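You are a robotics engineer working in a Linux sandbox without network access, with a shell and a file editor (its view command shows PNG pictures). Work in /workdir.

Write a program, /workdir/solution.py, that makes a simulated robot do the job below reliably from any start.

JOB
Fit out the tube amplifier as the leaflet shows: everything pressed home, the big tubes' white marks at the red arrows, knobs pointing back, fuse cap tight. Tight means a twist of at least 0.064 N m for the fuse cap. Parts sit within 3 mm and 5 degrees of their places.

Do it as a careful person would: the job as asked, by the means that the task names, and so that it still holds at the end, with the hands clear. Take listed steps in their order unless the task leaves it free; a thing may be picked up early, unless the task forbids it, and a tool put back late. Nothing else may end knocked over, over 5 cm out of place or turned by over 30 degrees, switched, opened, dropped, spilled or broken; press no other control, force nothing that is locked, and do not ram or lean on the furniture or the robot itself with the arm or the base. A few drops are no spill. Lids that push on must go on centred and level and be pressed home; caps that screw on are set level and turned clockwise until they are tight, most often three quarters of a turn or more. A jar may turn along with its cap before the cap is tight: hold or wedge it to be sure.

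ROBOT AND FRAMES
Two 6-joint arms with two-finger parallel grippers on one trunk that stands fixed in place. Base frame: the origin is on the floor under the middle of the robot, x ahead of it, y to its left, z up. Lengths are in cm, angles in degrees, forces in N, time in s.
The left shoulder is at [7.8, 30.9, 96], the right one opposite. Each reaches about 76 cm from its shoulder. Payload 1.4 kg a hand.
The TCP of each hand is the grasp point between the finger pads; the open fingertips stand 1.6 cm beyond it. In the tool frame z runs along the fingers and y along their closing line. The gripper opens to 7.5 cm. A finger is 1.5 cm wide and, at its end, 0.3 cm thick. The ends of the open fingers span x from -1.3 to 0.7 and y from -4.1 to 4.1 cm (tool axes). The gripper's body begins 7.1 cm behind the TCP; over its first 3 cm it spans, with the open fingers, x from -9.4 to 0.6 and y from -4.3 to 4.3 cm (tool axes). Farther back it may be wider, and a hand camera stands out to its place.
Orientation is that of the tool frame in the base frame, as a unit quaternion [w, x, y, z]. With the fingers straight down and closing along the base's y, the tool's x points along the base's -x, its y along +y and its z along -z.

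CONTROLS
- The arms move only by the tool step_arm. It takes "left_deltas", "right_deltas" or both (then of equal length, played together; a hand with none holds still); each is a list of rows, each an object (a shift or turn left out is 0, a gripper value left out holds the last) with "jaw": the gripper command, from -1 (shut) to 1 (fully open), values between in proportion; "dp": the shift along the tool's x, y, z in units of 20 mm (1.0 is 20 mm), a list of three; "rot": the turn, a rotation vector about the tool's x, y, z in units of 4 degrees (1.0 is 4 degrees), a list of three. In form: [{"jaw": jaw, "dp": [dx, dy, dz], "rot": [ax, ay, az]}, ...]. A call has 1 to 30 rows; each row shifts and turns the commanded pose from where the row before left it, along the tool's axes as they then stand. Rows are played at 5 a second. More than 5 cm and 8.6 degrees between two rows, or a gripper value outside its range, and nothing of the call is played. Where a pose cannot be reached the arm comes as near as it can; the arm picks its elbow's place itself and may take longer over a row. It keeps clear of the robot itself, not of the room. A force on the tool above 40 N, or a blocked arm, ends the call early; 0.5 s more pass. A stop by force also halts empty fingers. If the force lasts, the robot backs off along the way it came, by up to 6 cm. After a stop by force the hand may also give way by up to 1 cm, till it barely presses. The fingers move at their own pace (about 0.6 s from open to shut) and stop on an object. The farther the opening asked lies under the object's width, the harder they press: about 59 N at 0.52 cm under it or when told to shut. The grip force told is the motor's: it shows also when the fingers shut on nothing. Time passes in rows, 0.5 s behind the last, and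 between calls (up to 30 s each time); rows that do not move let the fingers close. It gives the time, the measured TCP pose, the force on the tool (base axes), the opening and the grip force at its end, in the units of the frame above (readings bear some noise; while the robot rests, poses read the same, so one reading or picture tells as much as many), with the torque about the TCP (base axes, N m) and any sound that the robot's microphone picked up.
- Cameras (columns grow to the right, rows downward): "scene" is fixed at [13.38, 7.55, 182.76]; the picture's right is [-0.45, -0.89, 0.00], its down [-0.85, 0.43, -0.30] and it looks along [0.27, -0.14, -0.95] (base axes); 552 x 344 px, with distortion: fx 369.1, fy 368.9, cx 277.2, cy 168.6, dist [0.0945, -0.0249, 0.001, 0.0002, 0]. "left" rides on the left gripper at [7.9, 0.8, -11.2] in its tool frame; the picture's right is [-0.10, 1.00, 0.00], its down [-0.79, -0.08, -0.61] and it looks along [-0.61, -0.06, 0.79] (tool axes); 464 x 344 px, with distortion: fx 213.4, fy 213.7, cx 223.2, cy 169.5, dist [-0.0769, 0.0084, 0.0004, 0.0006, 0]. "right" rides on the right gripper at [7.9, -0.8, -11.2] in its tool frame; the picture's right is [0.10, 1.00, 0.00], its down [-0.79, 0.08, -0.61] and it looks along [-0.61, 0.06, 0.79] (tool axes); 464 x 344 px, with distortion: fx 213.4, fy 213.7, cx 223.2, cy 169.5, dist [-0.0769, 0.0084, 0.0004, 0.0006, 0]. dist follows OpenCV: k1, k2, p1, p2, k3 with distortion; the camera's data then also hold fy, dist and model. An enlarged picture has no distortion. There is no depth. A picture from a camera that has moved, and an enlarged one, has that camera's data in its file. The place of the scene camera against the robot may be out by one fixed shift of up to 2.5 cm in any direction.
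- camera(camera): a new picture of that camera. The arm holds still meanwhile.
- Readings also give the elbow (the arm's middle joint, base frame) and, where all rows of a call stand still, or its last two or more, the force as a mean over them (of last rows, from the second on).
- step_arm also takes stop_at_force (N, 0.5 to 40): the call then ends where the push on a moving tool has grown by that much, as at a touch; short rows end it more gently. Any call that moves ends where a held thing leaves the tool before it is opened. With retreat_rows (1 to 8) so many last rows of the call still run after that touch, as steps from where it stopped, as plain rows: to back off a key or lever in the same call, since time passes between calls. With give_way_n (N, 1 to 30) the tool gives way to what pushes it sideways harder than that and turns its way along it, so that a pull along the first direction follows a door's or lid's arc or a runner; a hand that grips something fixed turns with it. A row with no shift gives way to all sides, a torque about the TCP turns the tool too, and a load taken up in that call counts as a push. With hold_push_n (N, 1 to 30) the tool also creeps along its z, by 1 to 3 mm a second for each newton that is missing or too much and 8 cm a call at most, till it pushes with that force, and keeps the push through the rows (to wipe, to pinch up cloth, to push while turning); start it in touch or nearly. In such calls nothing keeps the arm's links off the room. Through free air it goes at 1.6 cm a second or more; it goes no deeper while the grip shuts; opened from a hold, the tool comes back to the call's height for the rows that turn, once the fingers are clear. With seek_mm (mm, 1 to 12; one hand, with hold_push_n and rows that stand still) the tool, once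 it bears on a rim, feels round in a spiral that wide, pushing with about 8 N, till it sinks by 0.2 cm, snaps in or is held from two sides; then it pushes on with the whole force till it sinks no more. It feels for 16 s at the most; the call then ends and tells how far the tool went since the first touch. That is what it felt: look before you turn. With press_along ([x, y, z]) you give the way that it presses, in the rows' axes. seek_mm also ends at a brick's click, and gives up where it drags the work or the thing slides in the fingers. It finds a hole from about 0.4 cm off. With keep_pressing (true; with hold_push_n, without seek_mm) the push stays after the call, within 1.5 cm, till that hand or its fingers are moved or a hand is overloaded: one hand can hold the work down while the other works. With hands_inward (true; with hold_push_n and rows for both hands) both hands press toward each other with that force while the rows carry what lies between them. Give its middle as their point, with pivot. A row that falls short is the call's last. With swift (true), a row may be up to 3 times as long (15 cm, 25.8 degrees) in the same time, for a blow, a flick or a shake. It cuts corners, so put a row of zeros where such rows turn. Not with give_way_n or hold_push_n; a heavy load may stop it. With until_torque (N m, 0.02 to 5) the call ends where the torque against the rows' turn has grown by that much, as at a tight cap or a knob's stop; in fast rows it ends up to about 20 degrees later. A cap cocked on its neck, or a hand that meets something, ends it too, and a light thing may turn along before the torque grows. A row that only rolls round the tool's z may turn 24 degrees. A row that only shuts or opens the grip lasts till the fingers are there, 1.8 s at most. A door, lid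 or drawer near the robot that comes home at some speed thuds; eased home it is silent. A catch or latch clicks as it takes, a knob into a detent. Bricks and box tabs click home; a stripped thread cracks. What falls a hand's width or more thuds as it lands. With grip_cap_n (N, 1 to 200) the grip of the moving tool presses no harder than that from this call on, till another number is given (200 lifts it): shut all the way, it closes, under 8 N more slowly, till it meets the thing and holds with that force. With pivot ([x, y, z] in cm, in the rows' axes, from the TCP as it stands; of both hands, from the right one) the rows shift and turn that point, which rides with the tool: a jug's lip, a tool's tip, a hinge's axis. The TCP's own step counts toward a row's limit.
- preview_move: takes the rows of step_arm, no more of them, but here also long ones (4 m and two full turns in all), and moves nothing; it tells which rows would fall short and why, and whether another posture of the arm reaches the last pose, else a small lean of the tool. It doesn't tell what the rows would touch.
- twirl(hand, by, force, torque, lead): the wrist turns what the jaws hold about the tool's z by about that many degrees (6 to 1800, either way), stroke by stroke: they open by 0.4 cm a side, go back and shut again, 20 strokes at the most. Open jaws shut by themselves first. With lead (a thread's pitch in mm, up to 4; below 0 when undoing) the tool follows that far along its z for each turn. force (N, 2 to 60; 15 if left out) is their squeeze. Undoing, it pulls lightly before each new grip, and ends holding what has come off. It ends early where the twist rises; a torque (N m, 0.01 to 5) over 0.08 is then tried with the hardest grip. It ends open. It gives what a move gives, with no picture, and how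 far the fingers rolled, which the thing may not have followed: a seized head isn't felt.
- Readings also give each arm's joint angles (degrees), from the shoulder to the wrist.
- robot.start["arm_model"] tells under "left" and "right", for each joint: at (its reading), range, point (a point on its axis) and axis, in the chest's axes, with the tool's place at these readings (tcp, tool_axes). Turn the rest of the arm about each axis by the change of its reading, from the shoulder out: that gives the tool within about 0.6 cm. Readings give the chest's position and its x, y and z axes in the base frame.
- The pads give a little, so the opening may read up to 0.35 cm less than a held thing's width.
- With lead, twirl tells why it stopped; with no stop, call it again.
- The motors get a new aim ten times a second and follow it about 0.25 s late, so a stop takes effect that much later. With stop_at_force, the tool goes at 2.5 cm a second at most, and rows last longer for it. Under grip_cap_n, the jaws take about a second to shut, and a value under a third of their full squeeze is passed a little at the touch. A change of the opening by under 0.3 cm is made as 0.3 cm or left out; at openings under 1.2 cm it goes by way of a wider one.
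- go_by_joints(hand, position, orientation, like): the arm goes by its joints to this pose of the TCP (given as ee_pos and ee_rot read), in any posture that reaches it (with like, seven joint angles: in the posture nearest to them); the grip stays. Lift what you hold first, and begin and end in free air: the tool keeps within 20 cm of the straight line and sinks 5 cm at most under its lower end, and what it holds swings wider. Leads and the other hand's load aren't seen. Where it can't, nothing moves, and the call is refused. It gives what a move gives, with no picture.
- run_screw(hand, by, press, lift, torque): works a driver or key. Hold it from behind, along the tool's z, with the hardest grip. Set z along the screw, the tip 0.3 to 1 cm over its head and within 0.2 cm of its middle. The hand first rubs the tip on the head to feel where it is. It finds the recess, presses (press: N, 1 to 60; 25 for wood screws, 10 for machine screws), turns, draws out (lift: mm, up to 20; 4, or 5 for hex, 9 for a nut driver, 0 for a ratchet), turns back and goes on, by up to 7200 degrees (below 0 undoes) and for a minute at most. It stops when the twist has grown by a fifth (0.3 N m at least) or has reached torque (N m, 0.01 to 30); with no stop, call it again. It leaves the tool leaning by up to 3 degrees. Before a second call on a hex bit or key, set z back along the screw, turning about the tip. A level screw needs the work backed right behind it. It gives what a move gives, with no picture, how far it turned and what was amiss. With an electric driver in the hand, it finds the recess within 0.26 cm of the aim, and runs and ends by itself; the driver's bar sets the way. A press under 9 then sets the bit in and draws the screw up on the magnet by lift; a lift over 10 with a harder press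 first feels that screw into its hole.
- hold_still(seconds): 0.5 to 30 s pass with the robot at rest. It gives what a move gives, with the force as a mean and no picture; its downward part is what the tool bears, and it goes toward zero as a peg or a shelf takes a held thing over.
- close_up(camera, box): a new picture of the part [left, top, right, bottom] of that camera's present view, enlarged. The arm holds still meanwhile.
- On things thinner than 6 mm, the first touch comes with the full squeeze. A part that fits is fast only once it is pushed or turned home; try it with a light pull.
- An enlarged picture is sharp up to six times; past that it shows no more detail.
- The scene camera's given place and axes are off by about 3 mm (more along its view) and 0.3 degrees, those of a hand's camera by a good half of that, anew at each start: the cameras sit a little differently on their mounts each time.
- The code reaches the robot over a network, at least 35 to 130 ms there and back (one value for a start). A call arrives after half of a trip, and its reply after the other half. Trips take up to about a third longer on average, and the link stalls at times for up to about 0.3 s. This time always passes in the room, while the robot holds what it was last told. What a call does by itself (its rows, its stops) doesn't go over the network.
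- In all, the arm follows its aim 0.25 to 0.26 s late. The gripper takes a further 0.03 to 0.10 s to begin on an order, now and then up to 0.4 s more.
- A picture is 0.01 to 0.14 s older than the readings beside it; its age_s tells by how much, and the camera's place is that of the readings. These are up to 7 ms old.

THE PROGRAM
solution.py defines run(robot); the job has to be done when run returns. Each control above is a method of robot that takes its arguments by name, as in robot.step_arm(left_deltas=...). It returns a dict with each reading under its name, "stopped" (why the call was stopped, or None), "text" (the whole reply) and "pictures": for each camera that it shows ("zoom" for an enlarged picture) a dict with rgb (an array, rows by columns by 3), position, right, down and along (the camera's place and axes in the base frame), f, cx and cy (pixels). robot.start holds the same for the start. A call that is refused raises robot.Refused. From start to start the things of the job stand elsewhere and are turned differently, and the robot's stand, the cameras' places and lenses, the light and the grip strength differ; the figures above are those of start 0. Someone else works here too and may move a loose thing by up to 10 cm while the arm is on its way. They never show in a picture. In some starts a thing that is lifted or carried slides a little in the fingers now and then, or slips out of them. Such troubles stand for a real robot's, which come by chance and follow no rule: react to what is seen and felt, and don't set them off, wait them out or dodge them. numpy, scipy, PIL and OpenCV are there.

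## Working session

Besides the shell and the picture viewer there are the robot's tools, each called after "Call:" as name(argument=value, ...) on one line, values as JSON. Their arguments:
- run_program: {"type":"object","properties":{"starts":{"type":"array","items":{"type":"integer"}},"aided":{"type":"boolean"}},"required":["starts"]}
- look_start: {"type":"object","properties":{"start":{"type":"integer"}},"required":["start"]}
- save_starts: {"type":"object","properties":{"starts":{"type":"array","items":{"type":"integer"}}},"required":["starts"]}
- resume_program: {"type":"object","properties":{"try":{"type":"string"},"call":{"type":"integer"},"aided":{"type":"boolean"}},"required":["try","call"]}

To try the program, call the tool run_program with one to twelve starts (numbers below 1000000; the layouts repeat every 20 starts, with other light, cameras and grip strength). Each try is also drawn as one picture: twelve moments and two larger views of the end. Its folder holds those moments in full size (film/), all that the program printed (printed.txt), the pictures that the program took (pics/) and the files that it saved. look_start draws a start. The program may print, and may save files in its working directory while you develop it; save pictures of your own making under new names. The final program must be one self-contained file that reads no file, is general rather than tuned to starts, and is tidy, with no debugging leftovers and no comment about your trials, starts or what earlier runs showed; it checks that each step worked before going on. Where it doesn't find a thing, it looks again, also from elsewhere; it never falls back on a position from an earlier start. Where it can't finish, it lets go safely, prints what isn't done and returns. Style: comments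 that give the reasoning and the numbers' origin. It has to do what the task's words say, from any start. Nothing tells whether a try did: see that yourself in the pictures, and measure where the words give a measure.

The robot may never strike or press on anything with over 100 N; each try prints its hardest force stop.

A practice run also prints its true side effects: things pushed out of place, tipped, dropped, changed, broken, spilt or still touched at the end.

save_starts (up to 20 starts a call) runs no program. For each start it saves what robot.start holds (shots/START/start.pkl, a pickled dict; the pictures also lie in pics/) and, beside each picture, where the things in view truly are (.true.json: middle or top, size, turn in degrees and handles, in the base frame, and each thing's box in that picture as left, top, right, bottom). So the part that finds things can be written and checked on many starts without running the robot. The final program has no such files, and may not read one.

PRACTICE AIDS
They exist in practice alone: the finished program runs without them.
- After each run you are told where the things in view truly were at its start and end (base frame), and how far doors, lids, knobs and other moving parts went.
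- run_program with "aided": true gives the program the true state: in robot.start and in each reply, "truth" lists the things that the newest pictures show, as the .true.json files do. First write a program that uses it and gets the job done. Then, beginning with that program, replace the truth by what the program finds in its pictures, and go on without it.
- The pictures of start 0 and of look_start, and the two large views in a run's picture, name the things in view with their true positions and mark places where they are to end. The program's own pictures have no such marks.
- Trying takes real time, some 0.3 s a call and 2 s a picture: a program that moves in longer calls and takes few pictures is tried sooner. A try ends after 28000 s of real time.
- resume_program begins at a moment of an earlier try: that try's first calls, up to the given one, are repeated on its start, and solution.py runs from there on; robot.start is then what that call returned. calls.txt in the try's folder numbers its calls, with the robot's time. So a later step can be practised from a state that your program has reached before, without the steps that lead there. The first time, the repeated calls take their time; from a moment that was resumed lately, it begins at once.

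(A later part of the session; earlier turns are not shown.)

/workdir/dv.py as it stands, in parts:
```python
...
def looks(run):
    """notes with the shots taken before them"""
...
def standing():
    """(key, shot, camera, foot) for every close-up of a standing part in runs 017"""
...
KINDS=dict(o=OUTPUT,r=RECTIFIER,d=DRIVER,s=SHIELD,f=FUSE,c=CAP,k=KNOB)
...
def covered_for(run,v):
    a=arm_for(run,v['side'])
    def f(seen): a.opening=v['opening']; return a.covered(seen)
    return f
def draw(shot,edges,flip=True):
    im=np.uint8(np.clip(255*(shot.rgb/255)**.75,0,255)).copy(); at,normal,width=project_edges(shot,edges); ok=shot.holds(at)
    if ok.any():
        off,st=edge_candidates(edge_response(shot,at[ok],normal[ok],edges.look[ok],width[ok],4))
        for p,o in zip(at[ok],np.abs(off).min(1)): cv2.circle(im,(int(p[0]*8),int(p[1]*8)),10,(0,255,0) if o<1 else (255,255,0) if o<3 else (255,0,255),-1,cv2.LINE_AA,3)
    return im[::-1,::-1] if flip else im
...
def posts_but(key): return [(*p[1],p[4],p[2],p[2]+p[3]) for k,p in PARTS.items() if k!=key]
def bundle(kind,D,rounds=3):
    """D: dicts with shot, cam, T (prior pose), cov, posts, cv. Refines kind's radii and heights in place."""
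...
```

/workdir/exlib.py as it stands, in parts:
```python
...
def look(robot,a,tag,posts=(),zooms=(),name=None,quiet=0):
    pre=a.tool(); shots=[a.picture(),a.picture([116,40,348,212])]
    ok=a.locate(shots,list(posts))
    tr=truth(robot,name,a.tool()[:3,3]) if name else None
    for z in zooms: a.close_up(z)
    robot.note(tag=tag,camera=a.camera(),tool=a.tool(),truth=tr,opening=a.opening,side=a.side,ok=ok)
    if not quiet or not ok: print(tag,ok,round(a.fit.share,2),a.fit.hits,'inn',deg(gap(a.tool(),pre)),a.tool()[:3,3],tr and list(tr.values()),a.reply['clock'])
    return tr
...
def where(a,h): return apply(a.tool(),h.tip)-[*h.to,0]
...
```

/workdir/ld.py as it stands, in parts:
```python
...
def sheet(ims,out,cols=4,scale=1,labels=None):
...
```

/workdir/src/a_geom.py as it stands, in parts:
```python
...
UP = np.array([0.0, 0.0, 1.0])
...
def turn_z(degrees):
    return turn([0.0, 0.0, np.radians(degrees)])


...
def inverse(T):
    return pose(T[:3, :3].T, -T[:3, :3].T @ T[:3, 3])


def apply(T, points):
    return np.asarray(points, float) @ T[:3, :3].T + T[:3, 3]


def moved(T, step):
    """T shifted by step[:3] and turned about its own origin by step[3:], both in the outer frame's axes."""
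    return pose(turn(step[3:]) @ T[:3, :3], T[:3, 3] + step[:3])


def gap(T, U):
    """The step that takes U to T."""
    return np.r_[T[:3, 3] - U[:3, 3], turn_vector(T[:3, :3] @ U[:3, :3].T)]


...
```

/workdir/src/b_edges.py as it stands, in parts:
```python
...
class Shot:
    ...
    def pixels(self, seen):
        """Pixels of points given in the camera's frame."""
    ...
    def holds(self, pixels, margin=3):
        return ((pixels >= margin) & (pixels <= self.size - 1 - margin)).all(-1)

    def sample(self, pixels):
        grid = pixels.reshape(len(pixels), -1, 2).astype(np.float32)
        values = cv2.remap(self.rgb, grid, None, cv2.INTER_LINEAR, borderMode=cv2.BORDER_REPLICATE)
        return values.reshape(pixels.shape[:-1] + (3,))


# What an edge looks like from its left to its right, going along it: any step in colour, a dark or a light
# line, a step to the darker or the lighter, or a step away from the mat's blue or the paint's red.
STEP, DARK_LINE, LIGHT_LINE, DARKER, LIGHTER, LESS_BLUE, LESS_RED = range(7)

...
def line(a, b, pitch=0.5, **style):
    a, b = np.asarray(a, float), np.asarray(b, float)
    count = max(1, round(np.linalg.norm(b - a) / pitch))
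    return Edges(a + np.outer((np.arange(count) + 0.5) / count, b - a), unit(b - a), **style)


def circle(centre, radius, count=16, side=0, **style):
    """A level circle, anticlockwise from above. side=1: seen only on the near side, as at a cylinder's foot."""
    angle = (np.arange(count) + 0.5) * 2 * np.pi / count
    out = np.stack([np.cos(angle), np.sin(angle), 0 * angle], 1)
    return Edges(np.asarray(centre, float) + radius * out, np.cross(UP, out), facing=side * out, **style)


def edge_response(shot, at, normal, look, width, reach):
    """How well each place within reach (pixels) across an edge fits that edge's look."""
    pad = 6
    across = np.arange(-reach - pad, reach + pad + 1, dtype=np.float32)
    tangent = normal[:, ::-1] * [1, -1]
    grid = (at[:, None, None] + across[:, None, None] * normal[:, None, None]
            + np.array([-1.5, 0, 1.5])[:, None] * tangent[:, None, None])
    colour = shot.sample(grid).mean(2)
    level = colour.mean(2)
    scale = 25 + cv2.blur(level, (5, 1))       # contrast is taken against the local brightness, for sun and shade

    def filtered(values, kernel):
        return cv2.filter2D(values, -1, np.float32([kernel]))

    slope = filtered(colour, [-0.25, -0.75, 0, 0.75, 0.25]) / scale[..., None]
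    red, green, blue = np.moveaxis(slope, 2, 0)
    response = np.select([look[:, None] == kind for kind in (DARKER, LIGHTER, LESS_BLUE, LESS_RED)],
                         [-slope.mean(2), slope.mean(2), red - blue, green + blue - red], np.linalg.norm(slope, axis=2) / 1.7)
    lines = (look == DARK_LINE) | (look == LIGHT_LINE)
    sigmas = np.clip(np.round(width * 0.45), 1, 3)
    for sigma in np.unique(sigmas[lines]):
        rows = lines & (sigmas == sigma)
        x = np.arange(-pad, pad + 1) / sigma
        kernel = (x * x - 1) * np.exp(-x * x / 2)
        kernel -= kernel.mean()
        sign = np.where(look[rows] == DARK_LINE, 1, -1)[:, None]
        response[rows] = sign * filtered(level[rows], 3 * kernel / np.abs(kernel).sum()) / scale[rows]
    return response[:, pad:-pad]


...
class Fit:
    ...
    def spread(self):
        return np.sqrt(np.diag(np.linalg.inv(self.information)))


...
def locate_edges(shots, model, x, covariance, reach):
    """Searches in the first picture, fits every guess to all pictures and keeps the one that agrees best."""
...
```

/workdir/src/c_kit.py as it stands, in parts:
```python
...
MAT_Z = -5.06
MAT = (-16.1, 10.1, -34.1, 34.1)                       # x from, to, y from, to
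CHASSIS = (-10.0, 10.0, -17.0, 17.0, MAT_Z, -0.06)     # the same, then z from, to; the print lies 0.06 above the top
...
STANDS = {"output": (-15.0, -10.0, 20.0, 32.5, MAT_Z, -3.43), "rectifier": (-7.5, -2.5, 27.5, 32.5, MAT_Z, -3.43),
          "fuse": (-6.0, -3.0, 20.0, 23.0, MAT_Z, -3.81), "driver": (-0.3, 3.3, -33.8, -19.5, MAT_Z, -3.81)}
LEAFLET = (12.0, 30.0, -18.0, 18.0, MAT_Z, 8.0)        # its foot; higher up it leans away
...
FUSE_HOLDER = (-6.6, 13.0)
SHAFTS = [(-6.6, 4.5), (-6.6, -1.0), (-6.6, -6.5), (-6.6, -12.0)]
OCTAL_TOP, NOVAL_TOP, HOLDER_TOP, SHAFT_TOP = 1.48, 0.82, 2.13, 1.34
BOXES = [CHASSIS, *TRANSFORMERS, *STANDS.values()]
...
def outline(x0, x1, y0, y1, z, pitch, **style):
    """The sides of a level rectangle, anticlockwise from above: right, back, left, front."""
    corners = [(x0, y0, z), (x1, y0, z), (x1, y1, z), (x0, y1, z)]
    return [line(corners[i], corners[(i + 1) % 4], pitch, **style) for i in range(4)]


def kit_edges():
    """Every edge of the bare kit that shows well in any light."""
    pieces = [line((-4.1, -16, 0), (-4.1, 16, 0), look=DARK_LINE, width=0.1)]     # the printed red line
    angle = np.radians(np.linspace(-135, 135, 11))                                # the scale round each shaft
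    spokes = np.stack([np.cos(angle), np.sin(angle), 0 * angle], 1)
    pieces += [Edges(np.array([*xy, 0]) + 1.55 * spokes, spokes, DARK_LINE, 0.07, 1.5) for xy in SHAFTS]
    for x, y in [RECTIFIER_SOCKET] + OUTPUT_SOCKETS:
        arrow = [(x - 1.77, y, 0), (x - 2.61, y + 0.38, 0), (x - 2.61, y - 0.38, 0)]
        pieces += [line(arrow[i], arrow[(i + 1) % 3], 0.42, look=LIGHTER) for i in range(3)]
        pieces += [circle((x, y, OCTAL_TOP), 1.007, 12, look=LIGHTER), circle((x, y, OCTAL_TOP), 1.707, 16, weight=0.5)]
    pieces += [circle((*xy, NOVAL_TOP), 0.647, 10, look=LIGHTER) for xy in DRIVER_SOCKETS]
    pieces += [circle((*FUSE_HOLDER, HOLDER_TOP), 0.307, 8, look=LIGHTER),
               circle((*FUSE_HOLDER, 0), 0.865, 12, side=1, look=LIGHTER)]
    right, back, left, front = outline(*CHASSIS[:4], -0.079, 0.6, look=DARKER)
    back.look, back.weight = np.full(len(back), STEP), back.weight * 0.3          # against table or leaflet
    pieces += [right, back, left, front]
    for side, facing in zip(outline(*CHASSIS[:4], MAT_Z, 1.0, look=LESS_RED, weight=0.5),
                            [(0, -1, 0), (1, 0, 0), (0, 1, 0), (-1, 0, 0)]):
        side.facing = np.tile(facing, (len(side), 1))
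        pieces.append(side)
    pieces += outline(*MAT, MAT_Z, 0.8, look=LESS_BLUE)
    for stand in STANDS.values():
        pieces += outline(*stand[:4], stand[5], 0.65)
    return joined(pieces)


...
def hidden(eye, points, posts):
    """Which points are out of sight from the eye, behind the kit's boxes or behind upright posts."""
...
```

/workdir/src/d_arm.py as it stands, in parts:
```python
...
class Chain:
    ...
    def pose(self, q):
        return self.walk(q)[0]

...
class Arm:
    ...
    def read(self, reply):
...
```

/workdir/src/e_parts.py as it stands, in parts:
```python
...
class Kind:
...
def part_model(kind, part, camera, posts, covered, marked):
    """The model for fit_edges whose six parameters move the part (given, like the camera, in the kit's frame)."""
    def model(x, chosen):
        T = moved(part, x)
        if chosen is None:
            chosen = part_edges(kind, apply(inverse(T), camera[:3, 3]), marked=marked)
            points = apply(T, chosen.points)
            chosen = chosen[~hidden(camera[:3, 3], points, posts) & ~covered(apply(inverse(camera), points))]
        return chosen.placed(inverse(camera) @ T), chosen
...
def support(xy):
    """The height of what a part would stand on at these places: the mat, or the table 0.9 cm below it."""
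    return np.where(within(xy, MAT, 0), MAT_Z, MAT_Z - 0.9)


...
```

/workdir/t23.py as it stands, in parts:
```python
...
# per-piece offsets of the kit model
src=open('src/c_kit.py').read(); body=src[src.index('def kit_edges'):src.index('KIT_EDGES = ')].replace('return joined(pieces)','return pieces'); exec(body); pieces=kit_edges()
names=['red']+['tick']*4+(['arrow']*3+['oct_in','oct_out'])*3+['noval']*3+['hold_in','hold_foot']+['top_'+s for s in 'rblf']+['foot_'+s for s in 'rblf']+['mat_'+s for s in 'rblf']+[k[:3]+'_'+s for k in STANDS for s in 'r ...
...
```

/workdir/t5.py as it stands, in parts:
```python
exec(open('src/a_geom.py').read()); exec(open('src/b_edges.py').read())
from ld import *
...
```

```bash
cd /workdir && python3 - <<'EOF'
s=open('src/c_kit.py').read()
a=s.index("    for side, facing in zip(outline(*CHASSIS[:4], MAT_Z"); b=s.index("    pieces += outline(*MAT")
s=s[:a]+s[b:]
s=s.replace("circle((x, y, OCTAL_TOP), 1.007, 12, look=LIGHTER), circle((x, y, OCTAL_TOP), 1.707, 16, weight=0.5)","circle((x, y, OCTAL_TOP - 0.03), 0.992, 12), circle((x, y, OCTAL_TOP + 0.02), 1.718, 16, weight=0.5)")
s=s.replace("circle((*xy, NOVAL_TOP), 0.647, 10, look=LIGHTER)","circle((*xy, NOVAL_TOP), 0.625, 10, look=LIGHTER)")
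s=s.replace("HOLDER_TOP), 0.307, 8, look=LIGHTER)","HOLDER_TOP), 0.28, 8, look=LIGHTER, weight=0.5)").replace("circle((*FUSE_HOLDER, 0), 0.865","circle((*FUSE_HOLDER, 0.04), 0.86")
s=s.replace("= 1.48, 0.82, 2.13, 1.34","= 1.5, 0.84, 2.13, 1.42").replace("outline(*CHASSIS[:4], -0.079,","outline(*CHASSIS[:4], -0.095,")
s=s.replace("-3.43)","-3.4)").replace("-6.0, -3.0, 20.0, 23.0, MAT_Z, -3.81","-6.0, -3.0, 20.0, 23.0, MAT_Z, -3.76")
s=s.replace("arrow = [(x - 1.77, y, 0), (x - 2.61, y + 0.38, 0), (x - 2.61, y - 0.38, 0)]","arrow = [(x - 1.73, y, 0), (x - 2.63, y + 0.41, 0), (x - 2.63, y - 0.41, 0)]")
open('src/c_kit.py','w').write(s)
s=open('src/b_edges.py').read()
s=s.replace("""# line, a step to the darker or the lighter, or a step away from the mat's blue or the paint's red.
STEP, DARK_LINE, LIGHT_LINE, DARKER, LIGHTER, LESS_BLUE, LESS_RED = range(7)""","""# line, a step to the darker or the lighter, or a step away from the mat's blue.
STEP, DARK_LINE, DARKER, LIGHTER, LESS_BLUE = range(5)""").replace("a dark or a light\n# line","a dark\n# line")
s=s.replace("""    red, green, blue = np.moveaxis(slope, 2, 0)
    response = np.select([look[:, None] == kind for kind in (DARKER, LIGHTER, LESS_BLUE, LESS_RED)],
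                         [-slope.mean(2), slope.mean(2), red - blue, green + blue - red], np.linalg.norm(slope, axis=2) / 1.7)
    lines = (look == DARK_LINE) | (look == LIGHT_LINE)
""","""    response = np.select([look[:, None] == kind for kind in (DARKER, LIGHTER, LESS_BLUE)],
                         [-slope.mean(2), slope.mean(2), slope[..., 0] - slope[..., 2]], np.linalg.norm(slope, axis=2) / 1.7)
    lines = look == DARK_LINE
""")
s=s.replace("""        sign = np.where(look[rows] == DARK_LINE, 1, -1)[:, None]
        response[rows] = sign * filtered""","""        response[rows] = filtered""")
open('src/b_edges.py','w').write(s)
s=open('src/e_parts.py').read()
s=s.replace("MAT_Z, MAT_Z - 0.9)","MAT_Z + 0.1, MAT_Z - 0.8)")
open('src/e_parts.py','w').write(s)
EOF
cat > t24.py <<'EOF'
exec(open('dv.py').read())
rng=np.random.default_rng(0); R={}; ims={}
cov=np.diag(np.r_[.25,.25,.25,np.radians([2,2,4])]**2)
for run,order in (('012_start0','dskrfc'),('013_start1','kd'),('016_start6','k')):
    i=-1
    for v in looks(run):
        if v['tag']=='gripped': i+=1; n=0
        if v['tag'] in('lifted','over','hover','touch') and v['truth'] and len(v['shots'])>2 and n<14:
            k=order[i]; kind=KINDS[k]; n+=1; T0=pose(turn_z(v['truth']['yaw']+90+180*(k=='r')),v['truth']['c']-UP*(kind.length/2-.1))
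            T=moved(T0,rng.normal(0,1,6)*np.sqrt(cov.diagonal())*.6); model=part_model(kind,T,v['camera'],[],covered_for(run,v),True)
            fit=locate_edges(v['shots'][2:4],model,np.zeros(6),cov,45); F=moved(T,fit.x); g=gap(F,T0); c=gap(inverse(v['tool'])@F,np.eye(4))
            R.setdefault((k,run[:3]),[]).append([*g[:3],*np.degrees(g[3:]),fit.share,fit.hits,*fit.spread()[:3],*c[:3]])
            if n in(2,3): ims.setdefault(k+run,[]).append(draw(v['shots'][2+(k in 'dsr' and n==3)],model(fit.x,None)[0]))
for k,r in R.items():
    r=np.array(r); print(k,len(r),'mean',r.mean(0)[:11],'\n     sd',r.std(0)[:8],'in tool sd',r.std(0)[11:])
sheet([i for k in ims for i in ims[k]][:16],'v/a.png',4,.95)
EOF
python3 t24.py && echo ok
```

```text
('d', '012') 3 mean [-0.05  0.07  0.01  0.99 -1.16  0.16  0.83 82.33  0.02  0.    0.01] 
     sd [ 0.11  0.05  0.02  0.08  0.5   0.66  0.12 11.61] in tool sd [0.08 0.01 0.1 ]
('s', '012') 3 mean [  0.     0.01  -0.02  -0.13  -0.28   0.75   0.98 106.33   0.     0.01   0.  ] 
     sd [0.03 0.02 0.03 0.23 0.08 0.14 0.01 3.09] in tool sd [0.03 0.02 0.02]
('k', '012') 3 mean [ -0.01   0.03  -0.01  -0.31   0.17   2.14   0.95 116.33   0.01   0.01   0.  ] 
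     sd [0.01 0.02 0.02 0.23 0.3  0.52 0.01 4.11] in tool sd [0.01 0.01 0.01]
('r', '012') 3 mean [ -0.2    0.09   0.12   0.08  -1.28   7.88   0.7  161.67   0.01   0.     0.01] 
     sd [ 0.11  0.07  0.04  0.07  0.22 10.19  0.2  44.29] in tool sd [0.08 0.01 0.11]
('f', '012') 3 mean [-0.02  0.04 -0.01  0.8  -0.07  1.36  0.83 39.67  0.02  0.06  0.03] 
     sd [0.08 0.18 0.08 3.5  1.05 2.96 0.13 6.24] in tool sd [0.04 0.01 0.15]
('c', '012') 3 mean [ 0.02 -0.05 -0.04  0.31 -0.33  2.14  0.78 60.    0.01  0.01  0.  ] 
     sd [0.02 0.02 0.02 0.17 0.22 0.44 0.01 2.83] in tool sd [0.   0.   0.01]
('k', '013') 14 mean [ 0.05  0.07 -0.05  0.01  1.39  0.43  0.77 88.36  0.01  0.    0.  ] 
     sd [0.1  0.03 0.05 0.31 0.52 3.01 0.05 7.04] in tool sd [0.04 0.01 0.11]
('d', '013') 14 mean [ 0.06  0.04 -0.05  0.58 -0.38 -0.16  0.75 52.86  0.02  0.01  0.01] 
     sd [0.1  0.04 0.04 0.48 2.54 2.18 0.08 4.42] in tool sd [0.06 0.02 0.09]
('k', '016') 1 mean [-0.02 -0.01 -0.   -1.07  0.92  2.31  0.77 86.    0.01  0.    0.  ] 
     sd [0. 0. 0. 0. 0. 0. 0. 0.] in tool sd [0. 0. 0.]
ok
```

View /workdir/v/a.png

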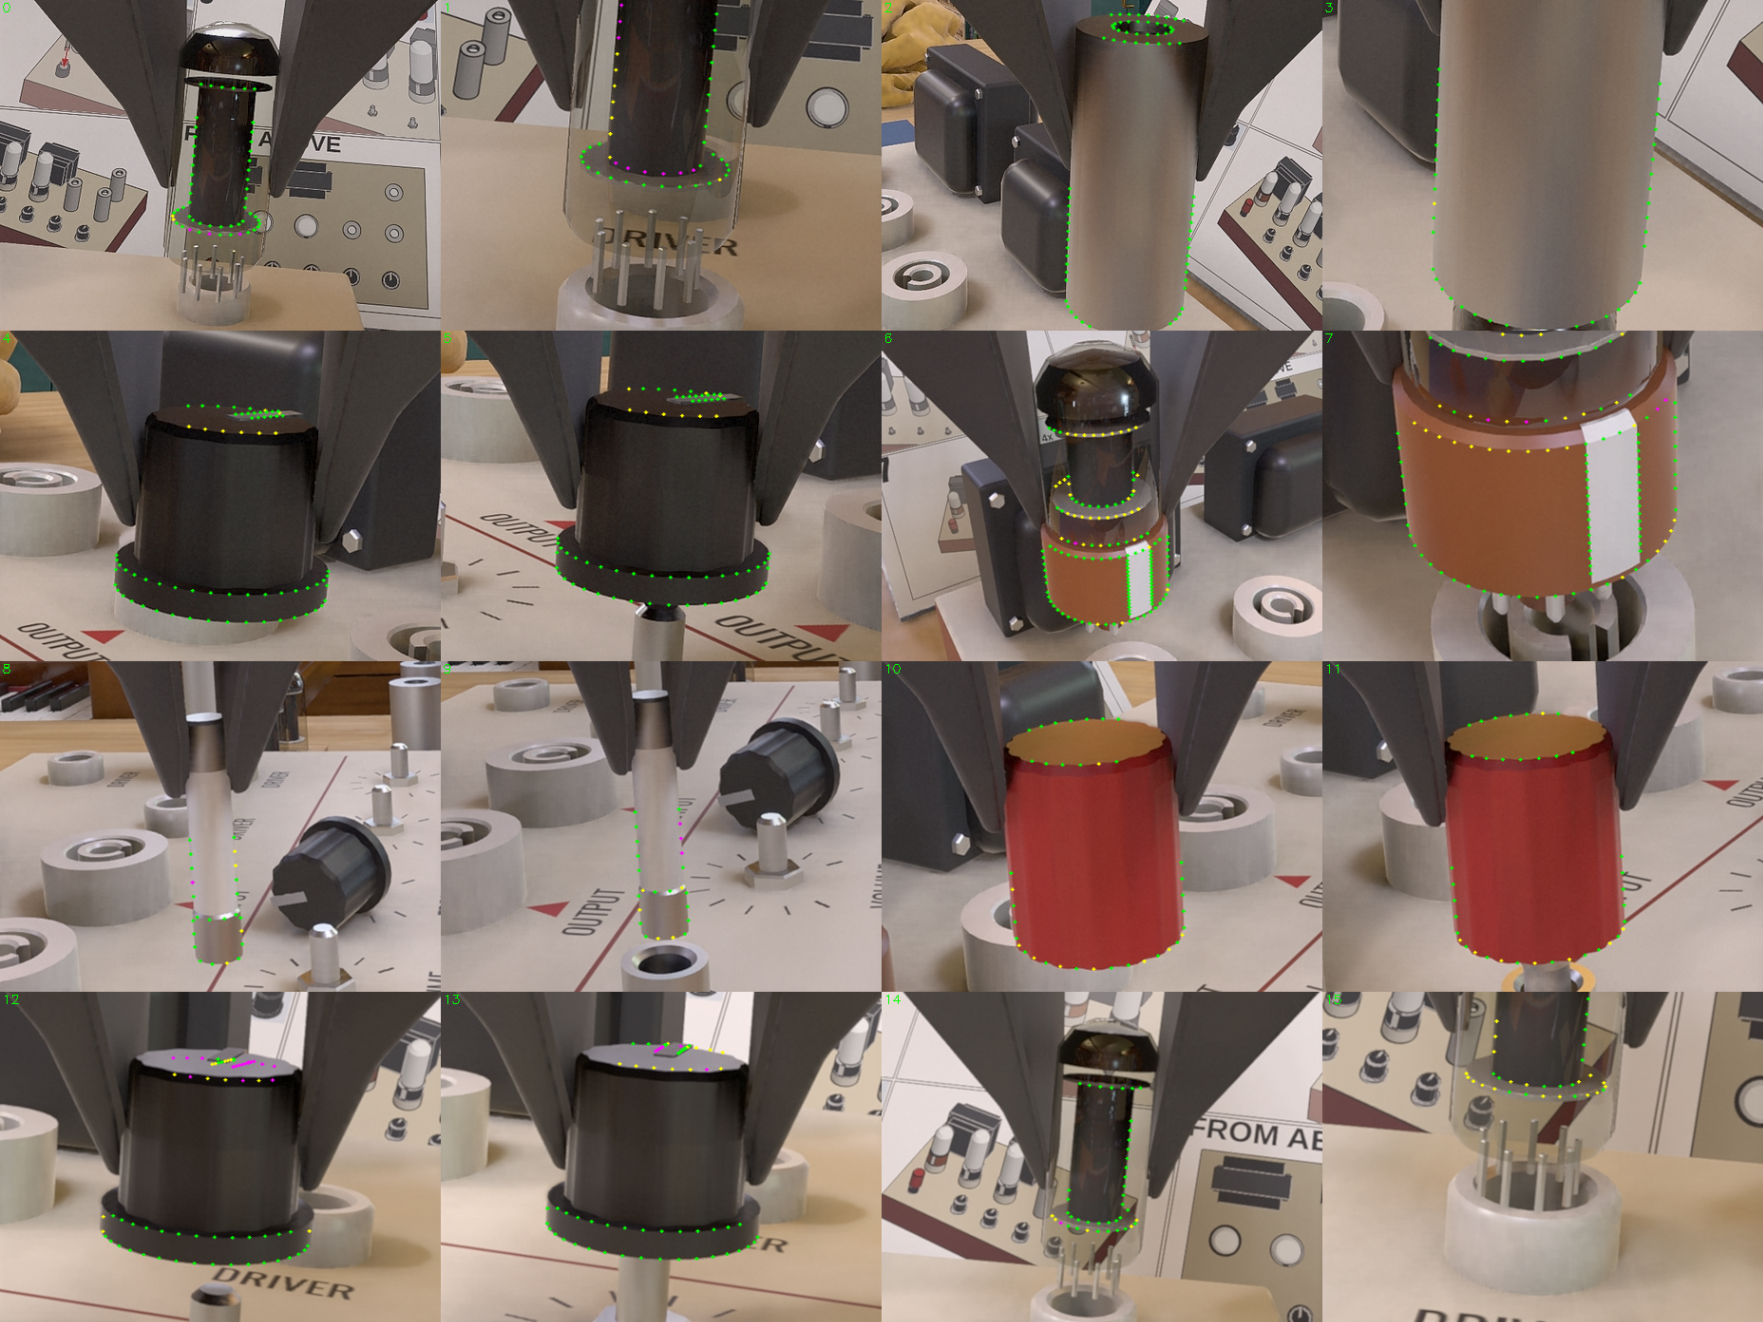

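```bash
cd /workdir
cat > t25.py <<'EOF'
exec(open('dv.py').read())
S=standing(); PR=dict(o=(1.64,2.3),r=(1.64,2.3),d=(.55,2.2),s=(.93,6),f=(.3,1.9),c=(1.02,1.2),k=(1.03,1.1),mat=(2.4,0),wood=(1.1,1.3)); R={}
for d in S:
    for name in [d['key'][0]]+['mat']*(d['key'] in('c','k1'))+['wood']*(d['key']=='f'):
        r,z=PR[name]; e=d['cam'][:3,3]-d['foot']; az=np.arctan2(e[1],e[0])+np.radians(np.arange(-50,51,10)); P=d['foot']+np.c_[r*np.cos(az),r*np.sin(az),z+.1+0*az]
        seen=apply(inverse(d['cam']),P); p=d['shot'].pixels(seen); ok=d['shot'].holds(p)&~hidden(d['cam'][:3,3],P,posts_but(d['key']))&~covered_for('017_start%d'%d['st'],d['v'])(seen)
        if ok.sum()>5: c=np.median(d['shot'].sample(p[ok]),0)+4; R.setdefault(name,[]).append([c[0]/c[1],c[2]/c[1],c[1]])
for k,r in R.items(): print(k,len(r),*[np.percentile(np.array(r)[:,i],[0,5,50,95,100]) for i in range(3)])
EOF
python3 t25.py
```

```text
o 35 [1.18 1.26 1.41 1.51 1.55] [0.56 0.6  0.65 0.75 0.76] [29.38 29.65 43.23 52.05 59.59]
r 20 [1.65 1.68 1.92 2.21 2.29] [0.36 0.39 0.44 0.51 0.52] [36.5  37.18 44.84 56.51 61.6 ]
f 25 [1.1  1.1  1.24 1.32 1.35] [0.73 0.74 0.79 0.84 0.84] [ 74.65  87.71 118.   140.22 144.88]
wood 25 [1.21 1.22 1.37 1.45 1.46] [0.59 0.6  0.64 0.67 0.67] [101.   106.8  135.27 154.77 155.66]
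c 20 [3.44 3.48 3.95 4.56 4.74] [0.85 0.89 1.02 1.09 1.12] [13.   13.95 19.21 25.28 27.79]
mat 35 [0.81 0.82 0.88 1.4  1.41] [0.66 0.69 1.17 1.3  1.33] [48.44 53.26 61.11 88.23 92.5 ]
d 61 [1.03 1.07 1.17 1.33 1.45] [0.7  0.74 0.87 1.   1.01] [22.01 24.2  30.86 39.05 45.76]
s 59 [1.   1.05 1.18 1.29 1.3 ] [0.64 0.68 0.81 1.   1.04] [ 80.75  90.11 110.69 206.   257.29]
k 80 [0.87 0.94 1.07 1.26 1.33] [0.7  0.83 0.98 1.1  1.19] [12.09 14.32 21.67 31.46 34.07]
```

```bash
cd /workdir && ls && wc -l src/*.py
```

```text
__pycache__
build.sh
dev.py
devlog.py
dv.py
e1.py
e2.py
e3.py
e4.py
e5.py
e6.py
e7.py
exlib.py
kin.py
last.sh
ld.py
mock.py
mont.py
p.sh
pics
pics.py
plot.py
runs
shots
solution.py
src
start0
t1.py
t10.py
t11.py
t12.py
t13.py
t14.py
t15.py
t16.py
t17.py
t18.py
t19.py
t2.py
t20.py
t21.py
t22.py
t23.py
t24.py
t25.py
t3.py
t4.py
t5.py
t6.py
t7.py
t8.py
t9.py
v
   54 src/a_geom.py
  222 src/b_edges.py
  137 src/c_kit.py
  328 src/d_arm.py
  119 src/e_parts.py
   77 src/f_plan.py
  937 total
```

```bash
cd /workdir && cat src/a_geom.py src/b_edges.py
```

```text
import cv2
import numpy as np
from scipy.spatial.transform import Rotation

UP = np.array([0.0, 0.0, 1.0])


# ------------------------------------------------------------------ poses
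# A pose is a 4x4 matrix; lengths are in cm, angles in radians unless a name or comment says degrees.

def turn(vector):
    return cv2.Rodrigues(np.asarray(vector, float))[0]


def turn_z(degrees):
    return turn([0.0, 0.0, np.radians(degrees)])


def turn_vector(matrix):
    return Rotation.from_matrix(matrix).as_rotvec()


def pose(rotation=None, position=(0.0, 0.0, 0.0)):
    T = np.eye(4)
    if rotation is not None:
        T[:3, :3] = rotation
    T[:3, 3] = position
    return T


def inverse(T):
    return pose(T[:3, :3].T, -T[:3, :3].T @ T[:3, 3])


def apply(T, points):
    return np.asarray(points, float) @ T[:3, :3].T + T[:3, 3]


def moved(T, step):
    """T shifted by step[:3] and turned about its own origin by step[3:], both in the outer frame's axes."""
    return pose(turn(step[3:]) @ T[:3, :3], T[:3, 3] + step[:3])


def gap(T, U):
    """The step that takes U to T."""
    return np.r_[T[:3, 3] - U[:3, 3], turn_vector(T[:3, :3] @ U[:3, :3].T)]


def unit(v):
    return v / np.maximum(np.linalg.norm(v, axis=-1, keepdims=True), 1e-12)


def wrap(degrees):
    return (degrees + 180.0) % 360.0 - 180.0


# ------------------------------------------------------------------ pictures and edge fitting

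class Shot:
    """One picture with its lens. Where the camera stood is kept apart, since that is what gets fitted."""

    def __init__(self, picture):
        self.rgb = np.ascontiguousarray(picture["rgb"]).astype(np.float32)
        self.f = np.array([picture["f"], picture.get("fy", picture["f"])], float)
        self.centre = np.array([picture["cx"], picture["cy"]], float)
        self.dist = np.asarray(picture.get("dist", np.zeros(5)), float)
        axes = np.array([picture["right"], picture["down"], picture["along"]], float).T
        self.told = pose(Rotation.from_matrix(axes).as_matrix(), picture["position"])
        self.size = np.array(self.rgb.shape[1::-1])

    def pixels(self, seen):
        """Pixels of points given in the camera's frame."""
        xy = seen[..., :2] / np.maximum(seen[..., 2:], 0.5)
        if self.dist.any():
            k1, k2, p1, p2, k3 = self.dist
            x, y = xy[..., 0], xy[..., 1]
            r2 = np.minimum(x * x + y * y, 2.5)      # the lens polynomial folds back outside the picture
            k = 1 + r2 * (k1 + r2 * (k2 + r2 * k3))
            xy = np.stack([x * k + 2 * p1 * x * y + p2 * (r2 + 2 * x * x),
                           y * k + 2 * p2 * x * y + p1 * (r2 + 2 * y * y)], -1)
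        return xy * self.f + self.centre

    def holds(self, pixels, margin=3):
        return ((pixels >= margin) & (pixels <= self.size - 1 - margin)).all(-1)

    def sample(self, pixels):
        grid = pixels.reshape(len(pixels), -1, 2).astype(np.float32)
        values = cv2.remap(self.rgb, grid, None, cv2.INTER_LINEAR, borderMode=cv2.BORDER_REPLICATE)
        return values.reshape(pixels.shape[:-1] + (3,))


# What an edge looks like from its left to its right, going along it: any step in colour, a dark
# line, a step to the darker or the lighter, or a step away from the mat's blue.
STEP, DARK_LINE, DARKER, LIGHTER, LESS_BLUE = range(5)


class Edges:
    """Sample points on edges: place, direction, look, width (for lines), weight and the side they face."""

    def __init__(self, points=(), along=(), look=STEP, width=0.0, weight=1.0, facing=(0, 0, 0)):
        self.points = np.reshape(points, (-1, 3)).astype(float)
        count = len(self.points)
        self.along = np.broadcast_to(np.reshape(along, (-1, 3)), (count, 3))
        self.facing = np.broadcast_to(np.reshape(facing, (-1, 3)), (count, 3))
        self.look, self.width, self.weight = (np.broadcast_to(v, count) for v in (look, width, weight))

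    def fields(self):
        return self.points, self.along, self.look, self.width, self.weight, self.facing

    def __getitem__(self, keep):
        return Edges(*(field[keep] for field in self.fields()))

    def __len__(self):
        return len(self.points)

    def placed(self, T):
        R = T[:3, :3]
        return Edges(apply(T, self.points), self.along @ R.T, self.look, self.width, self.weight, self.facing @ R.T)


def joined(pieces):
    return Edges(*(np.concatenate(field) for field in zip(*(piece.fields() for piece in pieces))))


def line(a, b, pitch=0.5, **style):
    a, b = np.asarray(a, float), np.asarray(b, float)
    count = max(1, round(np.linalg.norm(b - a) / pitch))
    return Edges(a + np.outer((np.arange(count) + 0.5) / count, b - a), unit(b - a), **style)


def circle(centre, radius, count=16, side=0, **style):
    """A level circle, anticlockwise from above. side=1: seen only on the near side, as at a cylinder's foot."""
    angle = (np.arange(count) + 0.5) * 2 * np.pi / count
    out = np.stack([np.cos(angle), np.sin(angle), 0 * angle], 1)
    return Edges(np.asarray(centre, float) + radius * out, np.cross(UP, out), facing=side * out, **style)


def edge_response(shot, at, normal, look, width, reach):
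    """How well each place within reach (pixels) across an edge fits that edge's look."""
    pad = 6
    across = np.arange(-reach - pad, reach + pad + 1, dtype=np.float32)
    tangent = normal[:, ::-1] * [1, -1]
    grid = (at[:, None, None] + across[:, None, None] * normal[:, None, None]
            + np.array([-1.5, 0, 1.5])[:, None] * tangent[:, None, None])
    colour = shot.sample(grid).mean(2)
    level = colour.mean(2)
    scale = 25 + cv2.blur(level, (5, 1))       # contrast is taken against the local brightness, for sun and shade

    def filtered(values, kernel):
        return cv2.filter2D(values, -1, np.float32([kernel]))

    slope = filtered(colour, [-0.25, -0.75, 0, 0.75, 0.25]) / scale[..., None]
    response = np.select([look[:, None] == kind for kind in (DARKER, LIGHTER, LESS_BLUE)],
                         [-slope.mean(2), slope.mean(2), slope[..., 0] - slope[..., 2]], np.linalg.norm(slope, axis=2) / 1.7)
    lines = look == DARK_LINE
    sigmas = np.clip(np.round(width * 0.45), 1, 3)
    for sigma in np.unique(sigmas[lines]):
        rows = lines & (sigmas == sigma)
        x = np.arange(-pad, pad + 1) / sigma
        kernel = (x * x - 1) * np.exp(-x * x / 2)
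        kernel -= kernel.mean()
        response[rows] = filtered(level[rows], 3 * kernel / np.abs(kernel).sum()) / scale[rows]
    return response[:, pad:-pad]


def edge_candidates(response, count=3, floor=0.035):
    """Offsets (sub-pixel) and strengths of the strongest peaks in each row."""
    before, here, after = response[:, :-2], response[:, 1:-1], response[:, 2:]
    peak = np.where((here >= before) & (here > after) & (here > floor), here, 0)
    best = np.argsort(-peak, axis=1)[:, :count]
    a, b, c, strength = (np.take_along_axis(v, best, 1) for v in (before, here, after, peak))
    offset = best + 1 - response.shape[1] // 2 + 0.5 * (a - c) / np.minimum(a - 2 * b + c, -1e-6)
    strength = np.where(strength > 0.3 * strength[:, :1], strength, 0)
    return np.where(strength > 0, offset, 1e4), strength


def project_edges(shot, edges):
    """For edges in the camera's frame: pixels, the normals to their right, and line widths in pixels."""
    at = shot.pixels(edges.points)
    tangent = unit(shot.pixels(edges.points + 0.01 * edges.along) - at)
    return at, tangent[:, ::-1] * [-1, 1], edges.width * shot.f[0] / np.maximum(edges.points[:, 2], 1)


class Fit:
    """Outcome of fit_edges: the parameters, their information matrix, and the share of samples that agree."""

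    def __init__(self, x, information, share, hits):
        self.x, self.information, self.share, self.hits = x, information, share, hits

    def spread(self):
        return np.sqrt(np.diag(np.linalg.inv(self.information)))


def fit_edges(shots, model, x, prior_x, prior_information, reaches=(8, 4, 3)):
    """Fits parameters x so that model(x), edges in the camera's frame, lies on the pictures' edges.

    model(x, chosen) returns the edges and a token for the samples that are in view; with that token passed
    back it returns the same samples, which keeps the differences for the Jacobian consistent.
    Each sample keeps a few candidate edges and follows the nearest, under a Tukey weight.
    """
    x = np.array(x, float)
    information, share, hits = prior_information, 0.0, 0
    for reach in reaches:
        edges, chosen = model(x, None)
        nudged = [model(x + 1e-4 * e, chosen)[0].points for e in np.eye(len(x))]
        rows = []
        for shot in shots:
            at, normal, width = project_edges(shot, edges)
            keep = shot.holds(at) & (edges.points[:, 2] > 3)
            if keep.any():
                at, normal = at[keep], normal[keep]
                slope = np.stack([((shot.pixels(p[keep]) - at) * normal).sum(1) / 1e-4 for p in nudged], 1)
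                found = edge_candidates(edge_response(shot, at, normal, edges.look[keep], width[keep], reach + 1))
                rows.append((slope, *found, edges.weight[keep]))
        if not rows:
            return Fit(x, prior_information, 0.0, 0)
        slope, offset, strength, weight = (np.concatenate(v) for v in zip(*rows))
        step = np.zeros(len(x))
        for limit in np.geomspace(reach + 1, max(1.2, reach / 3), 8):
            miss = offset - (slope @ step)[:, None]
            nearest = np.argmin(np.abs(miss), 1)[:, None]
            miss, power = (np.take_along_axis(v, nearest, 1)[:, 0] for v in (miss, strength))
            # One sample is good to about 0.6 px, allowing for errors that neighbours share.
            w = weight * np.minimum(power / 0.12, 1) * np.clip(1 - (miss / limit) ** 2, 0, 1) ** 2 / 0.6 ** 2
            information = prior_information + slope.T @ (w[:, None] * slope)
            step += np.linalg.solve(information, slope.T @ (w * miss) + prior_information @ (prior_x - x - step))
        x += step
        agree = np.abs(miss) < 1.0
        share, hits = float(np.average(agree, weights=weight)), int(agree.sum())
    return Fit(x, information, share, hits)


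def search_edges(shot, model, x, covariance, reach, tries=3):
    """Rough parameters for fit_edges where the guess x may be off by up to reach pixels.

    Every sample's response across its edge is tabled once; clouds of parameters drawn from the covariance
    are scored against that table and narrowed round their best members. Gives one guess for each try.
    """
    edges, chosen = model(x, None)
    at, normal, width = project_edges(shot, edges)
    keep = shot.holds(at) & (edges.points[:, 2] > 3)
    if keep.sum() < 8:
        return [x]
    at, normal = at[keep], normal[keep]
    slope = np.stack([((shot.pixels(model(x + 1e-4 * e, chosen)[0].points[keep]) - at) * normal).sum(1) / 1e-4
                      for e in np.eye(len(x))], 1).astype(np.float32)
    response = np.clip(edge_response(shot, at, normal, edges.look[keep], width[keep], reach), 0, 0.2)
    response = (response * edges.weight[keep, None]).astype(np.float32)
    tables = []
    for blur in (7, 5, 5, 3, 3, 1):
        table = cv2.blur(cv2.dilate(response, np.ones((1, blur))), (blur + 2, 1))
        table -= 0.7 * cv2.blur(table, (31, 1))       # busy surroundings must not count as a match
        table[:, [0, -1]] = 0
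        tables.append(table)
    random = np.random.default_rng(0)
    precision, guesses = np.linalg.inv(covariance), []
    for _ in range(tries):
        cloud = random.multivariate_normal(np.zeros(len(x)), covariance, 6000)
        for table in tables:
            column = np.clip(cloud.astype(np.float32) @ slope.T + reach + 0.5, 0, 2 * reach).astype(int)
            score = table[np.arange(len(at)), column].mean(1) - 2e-4 * ((cloud @ precision) * cloud).sum(1)
            best = cloud[np.argsort(-score)[:40]]
            scatter = random.multivariate_normal(np.zeros(len(x)), 0.3 * np.cov(best.T) + 1e-3 * covariance, 2000)
            cloud = np.vstack([best, best[random.integers(0, 20, 2000)] + scatter])
        guesses.append(x + best[0])
    return guesses


def locate_edges(shots, model, x, covariance, reach):
    """Searches in the first picture, fits every guess to all pictures and keeps the one that agrees best."""
    precision = np.linalg.inv(covariance)
    fits = []
    for guess in search_edges(shots[0], model, x, covariance, reach):
        rough = fit_edges(shots[:1], model, guess, x, precision, (6, 4))
        fits.append(fit_edges(shots, model, rough.x, x, precision, (5, 3)))
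    return max(fits, key=lambda fit: fit.share)
```

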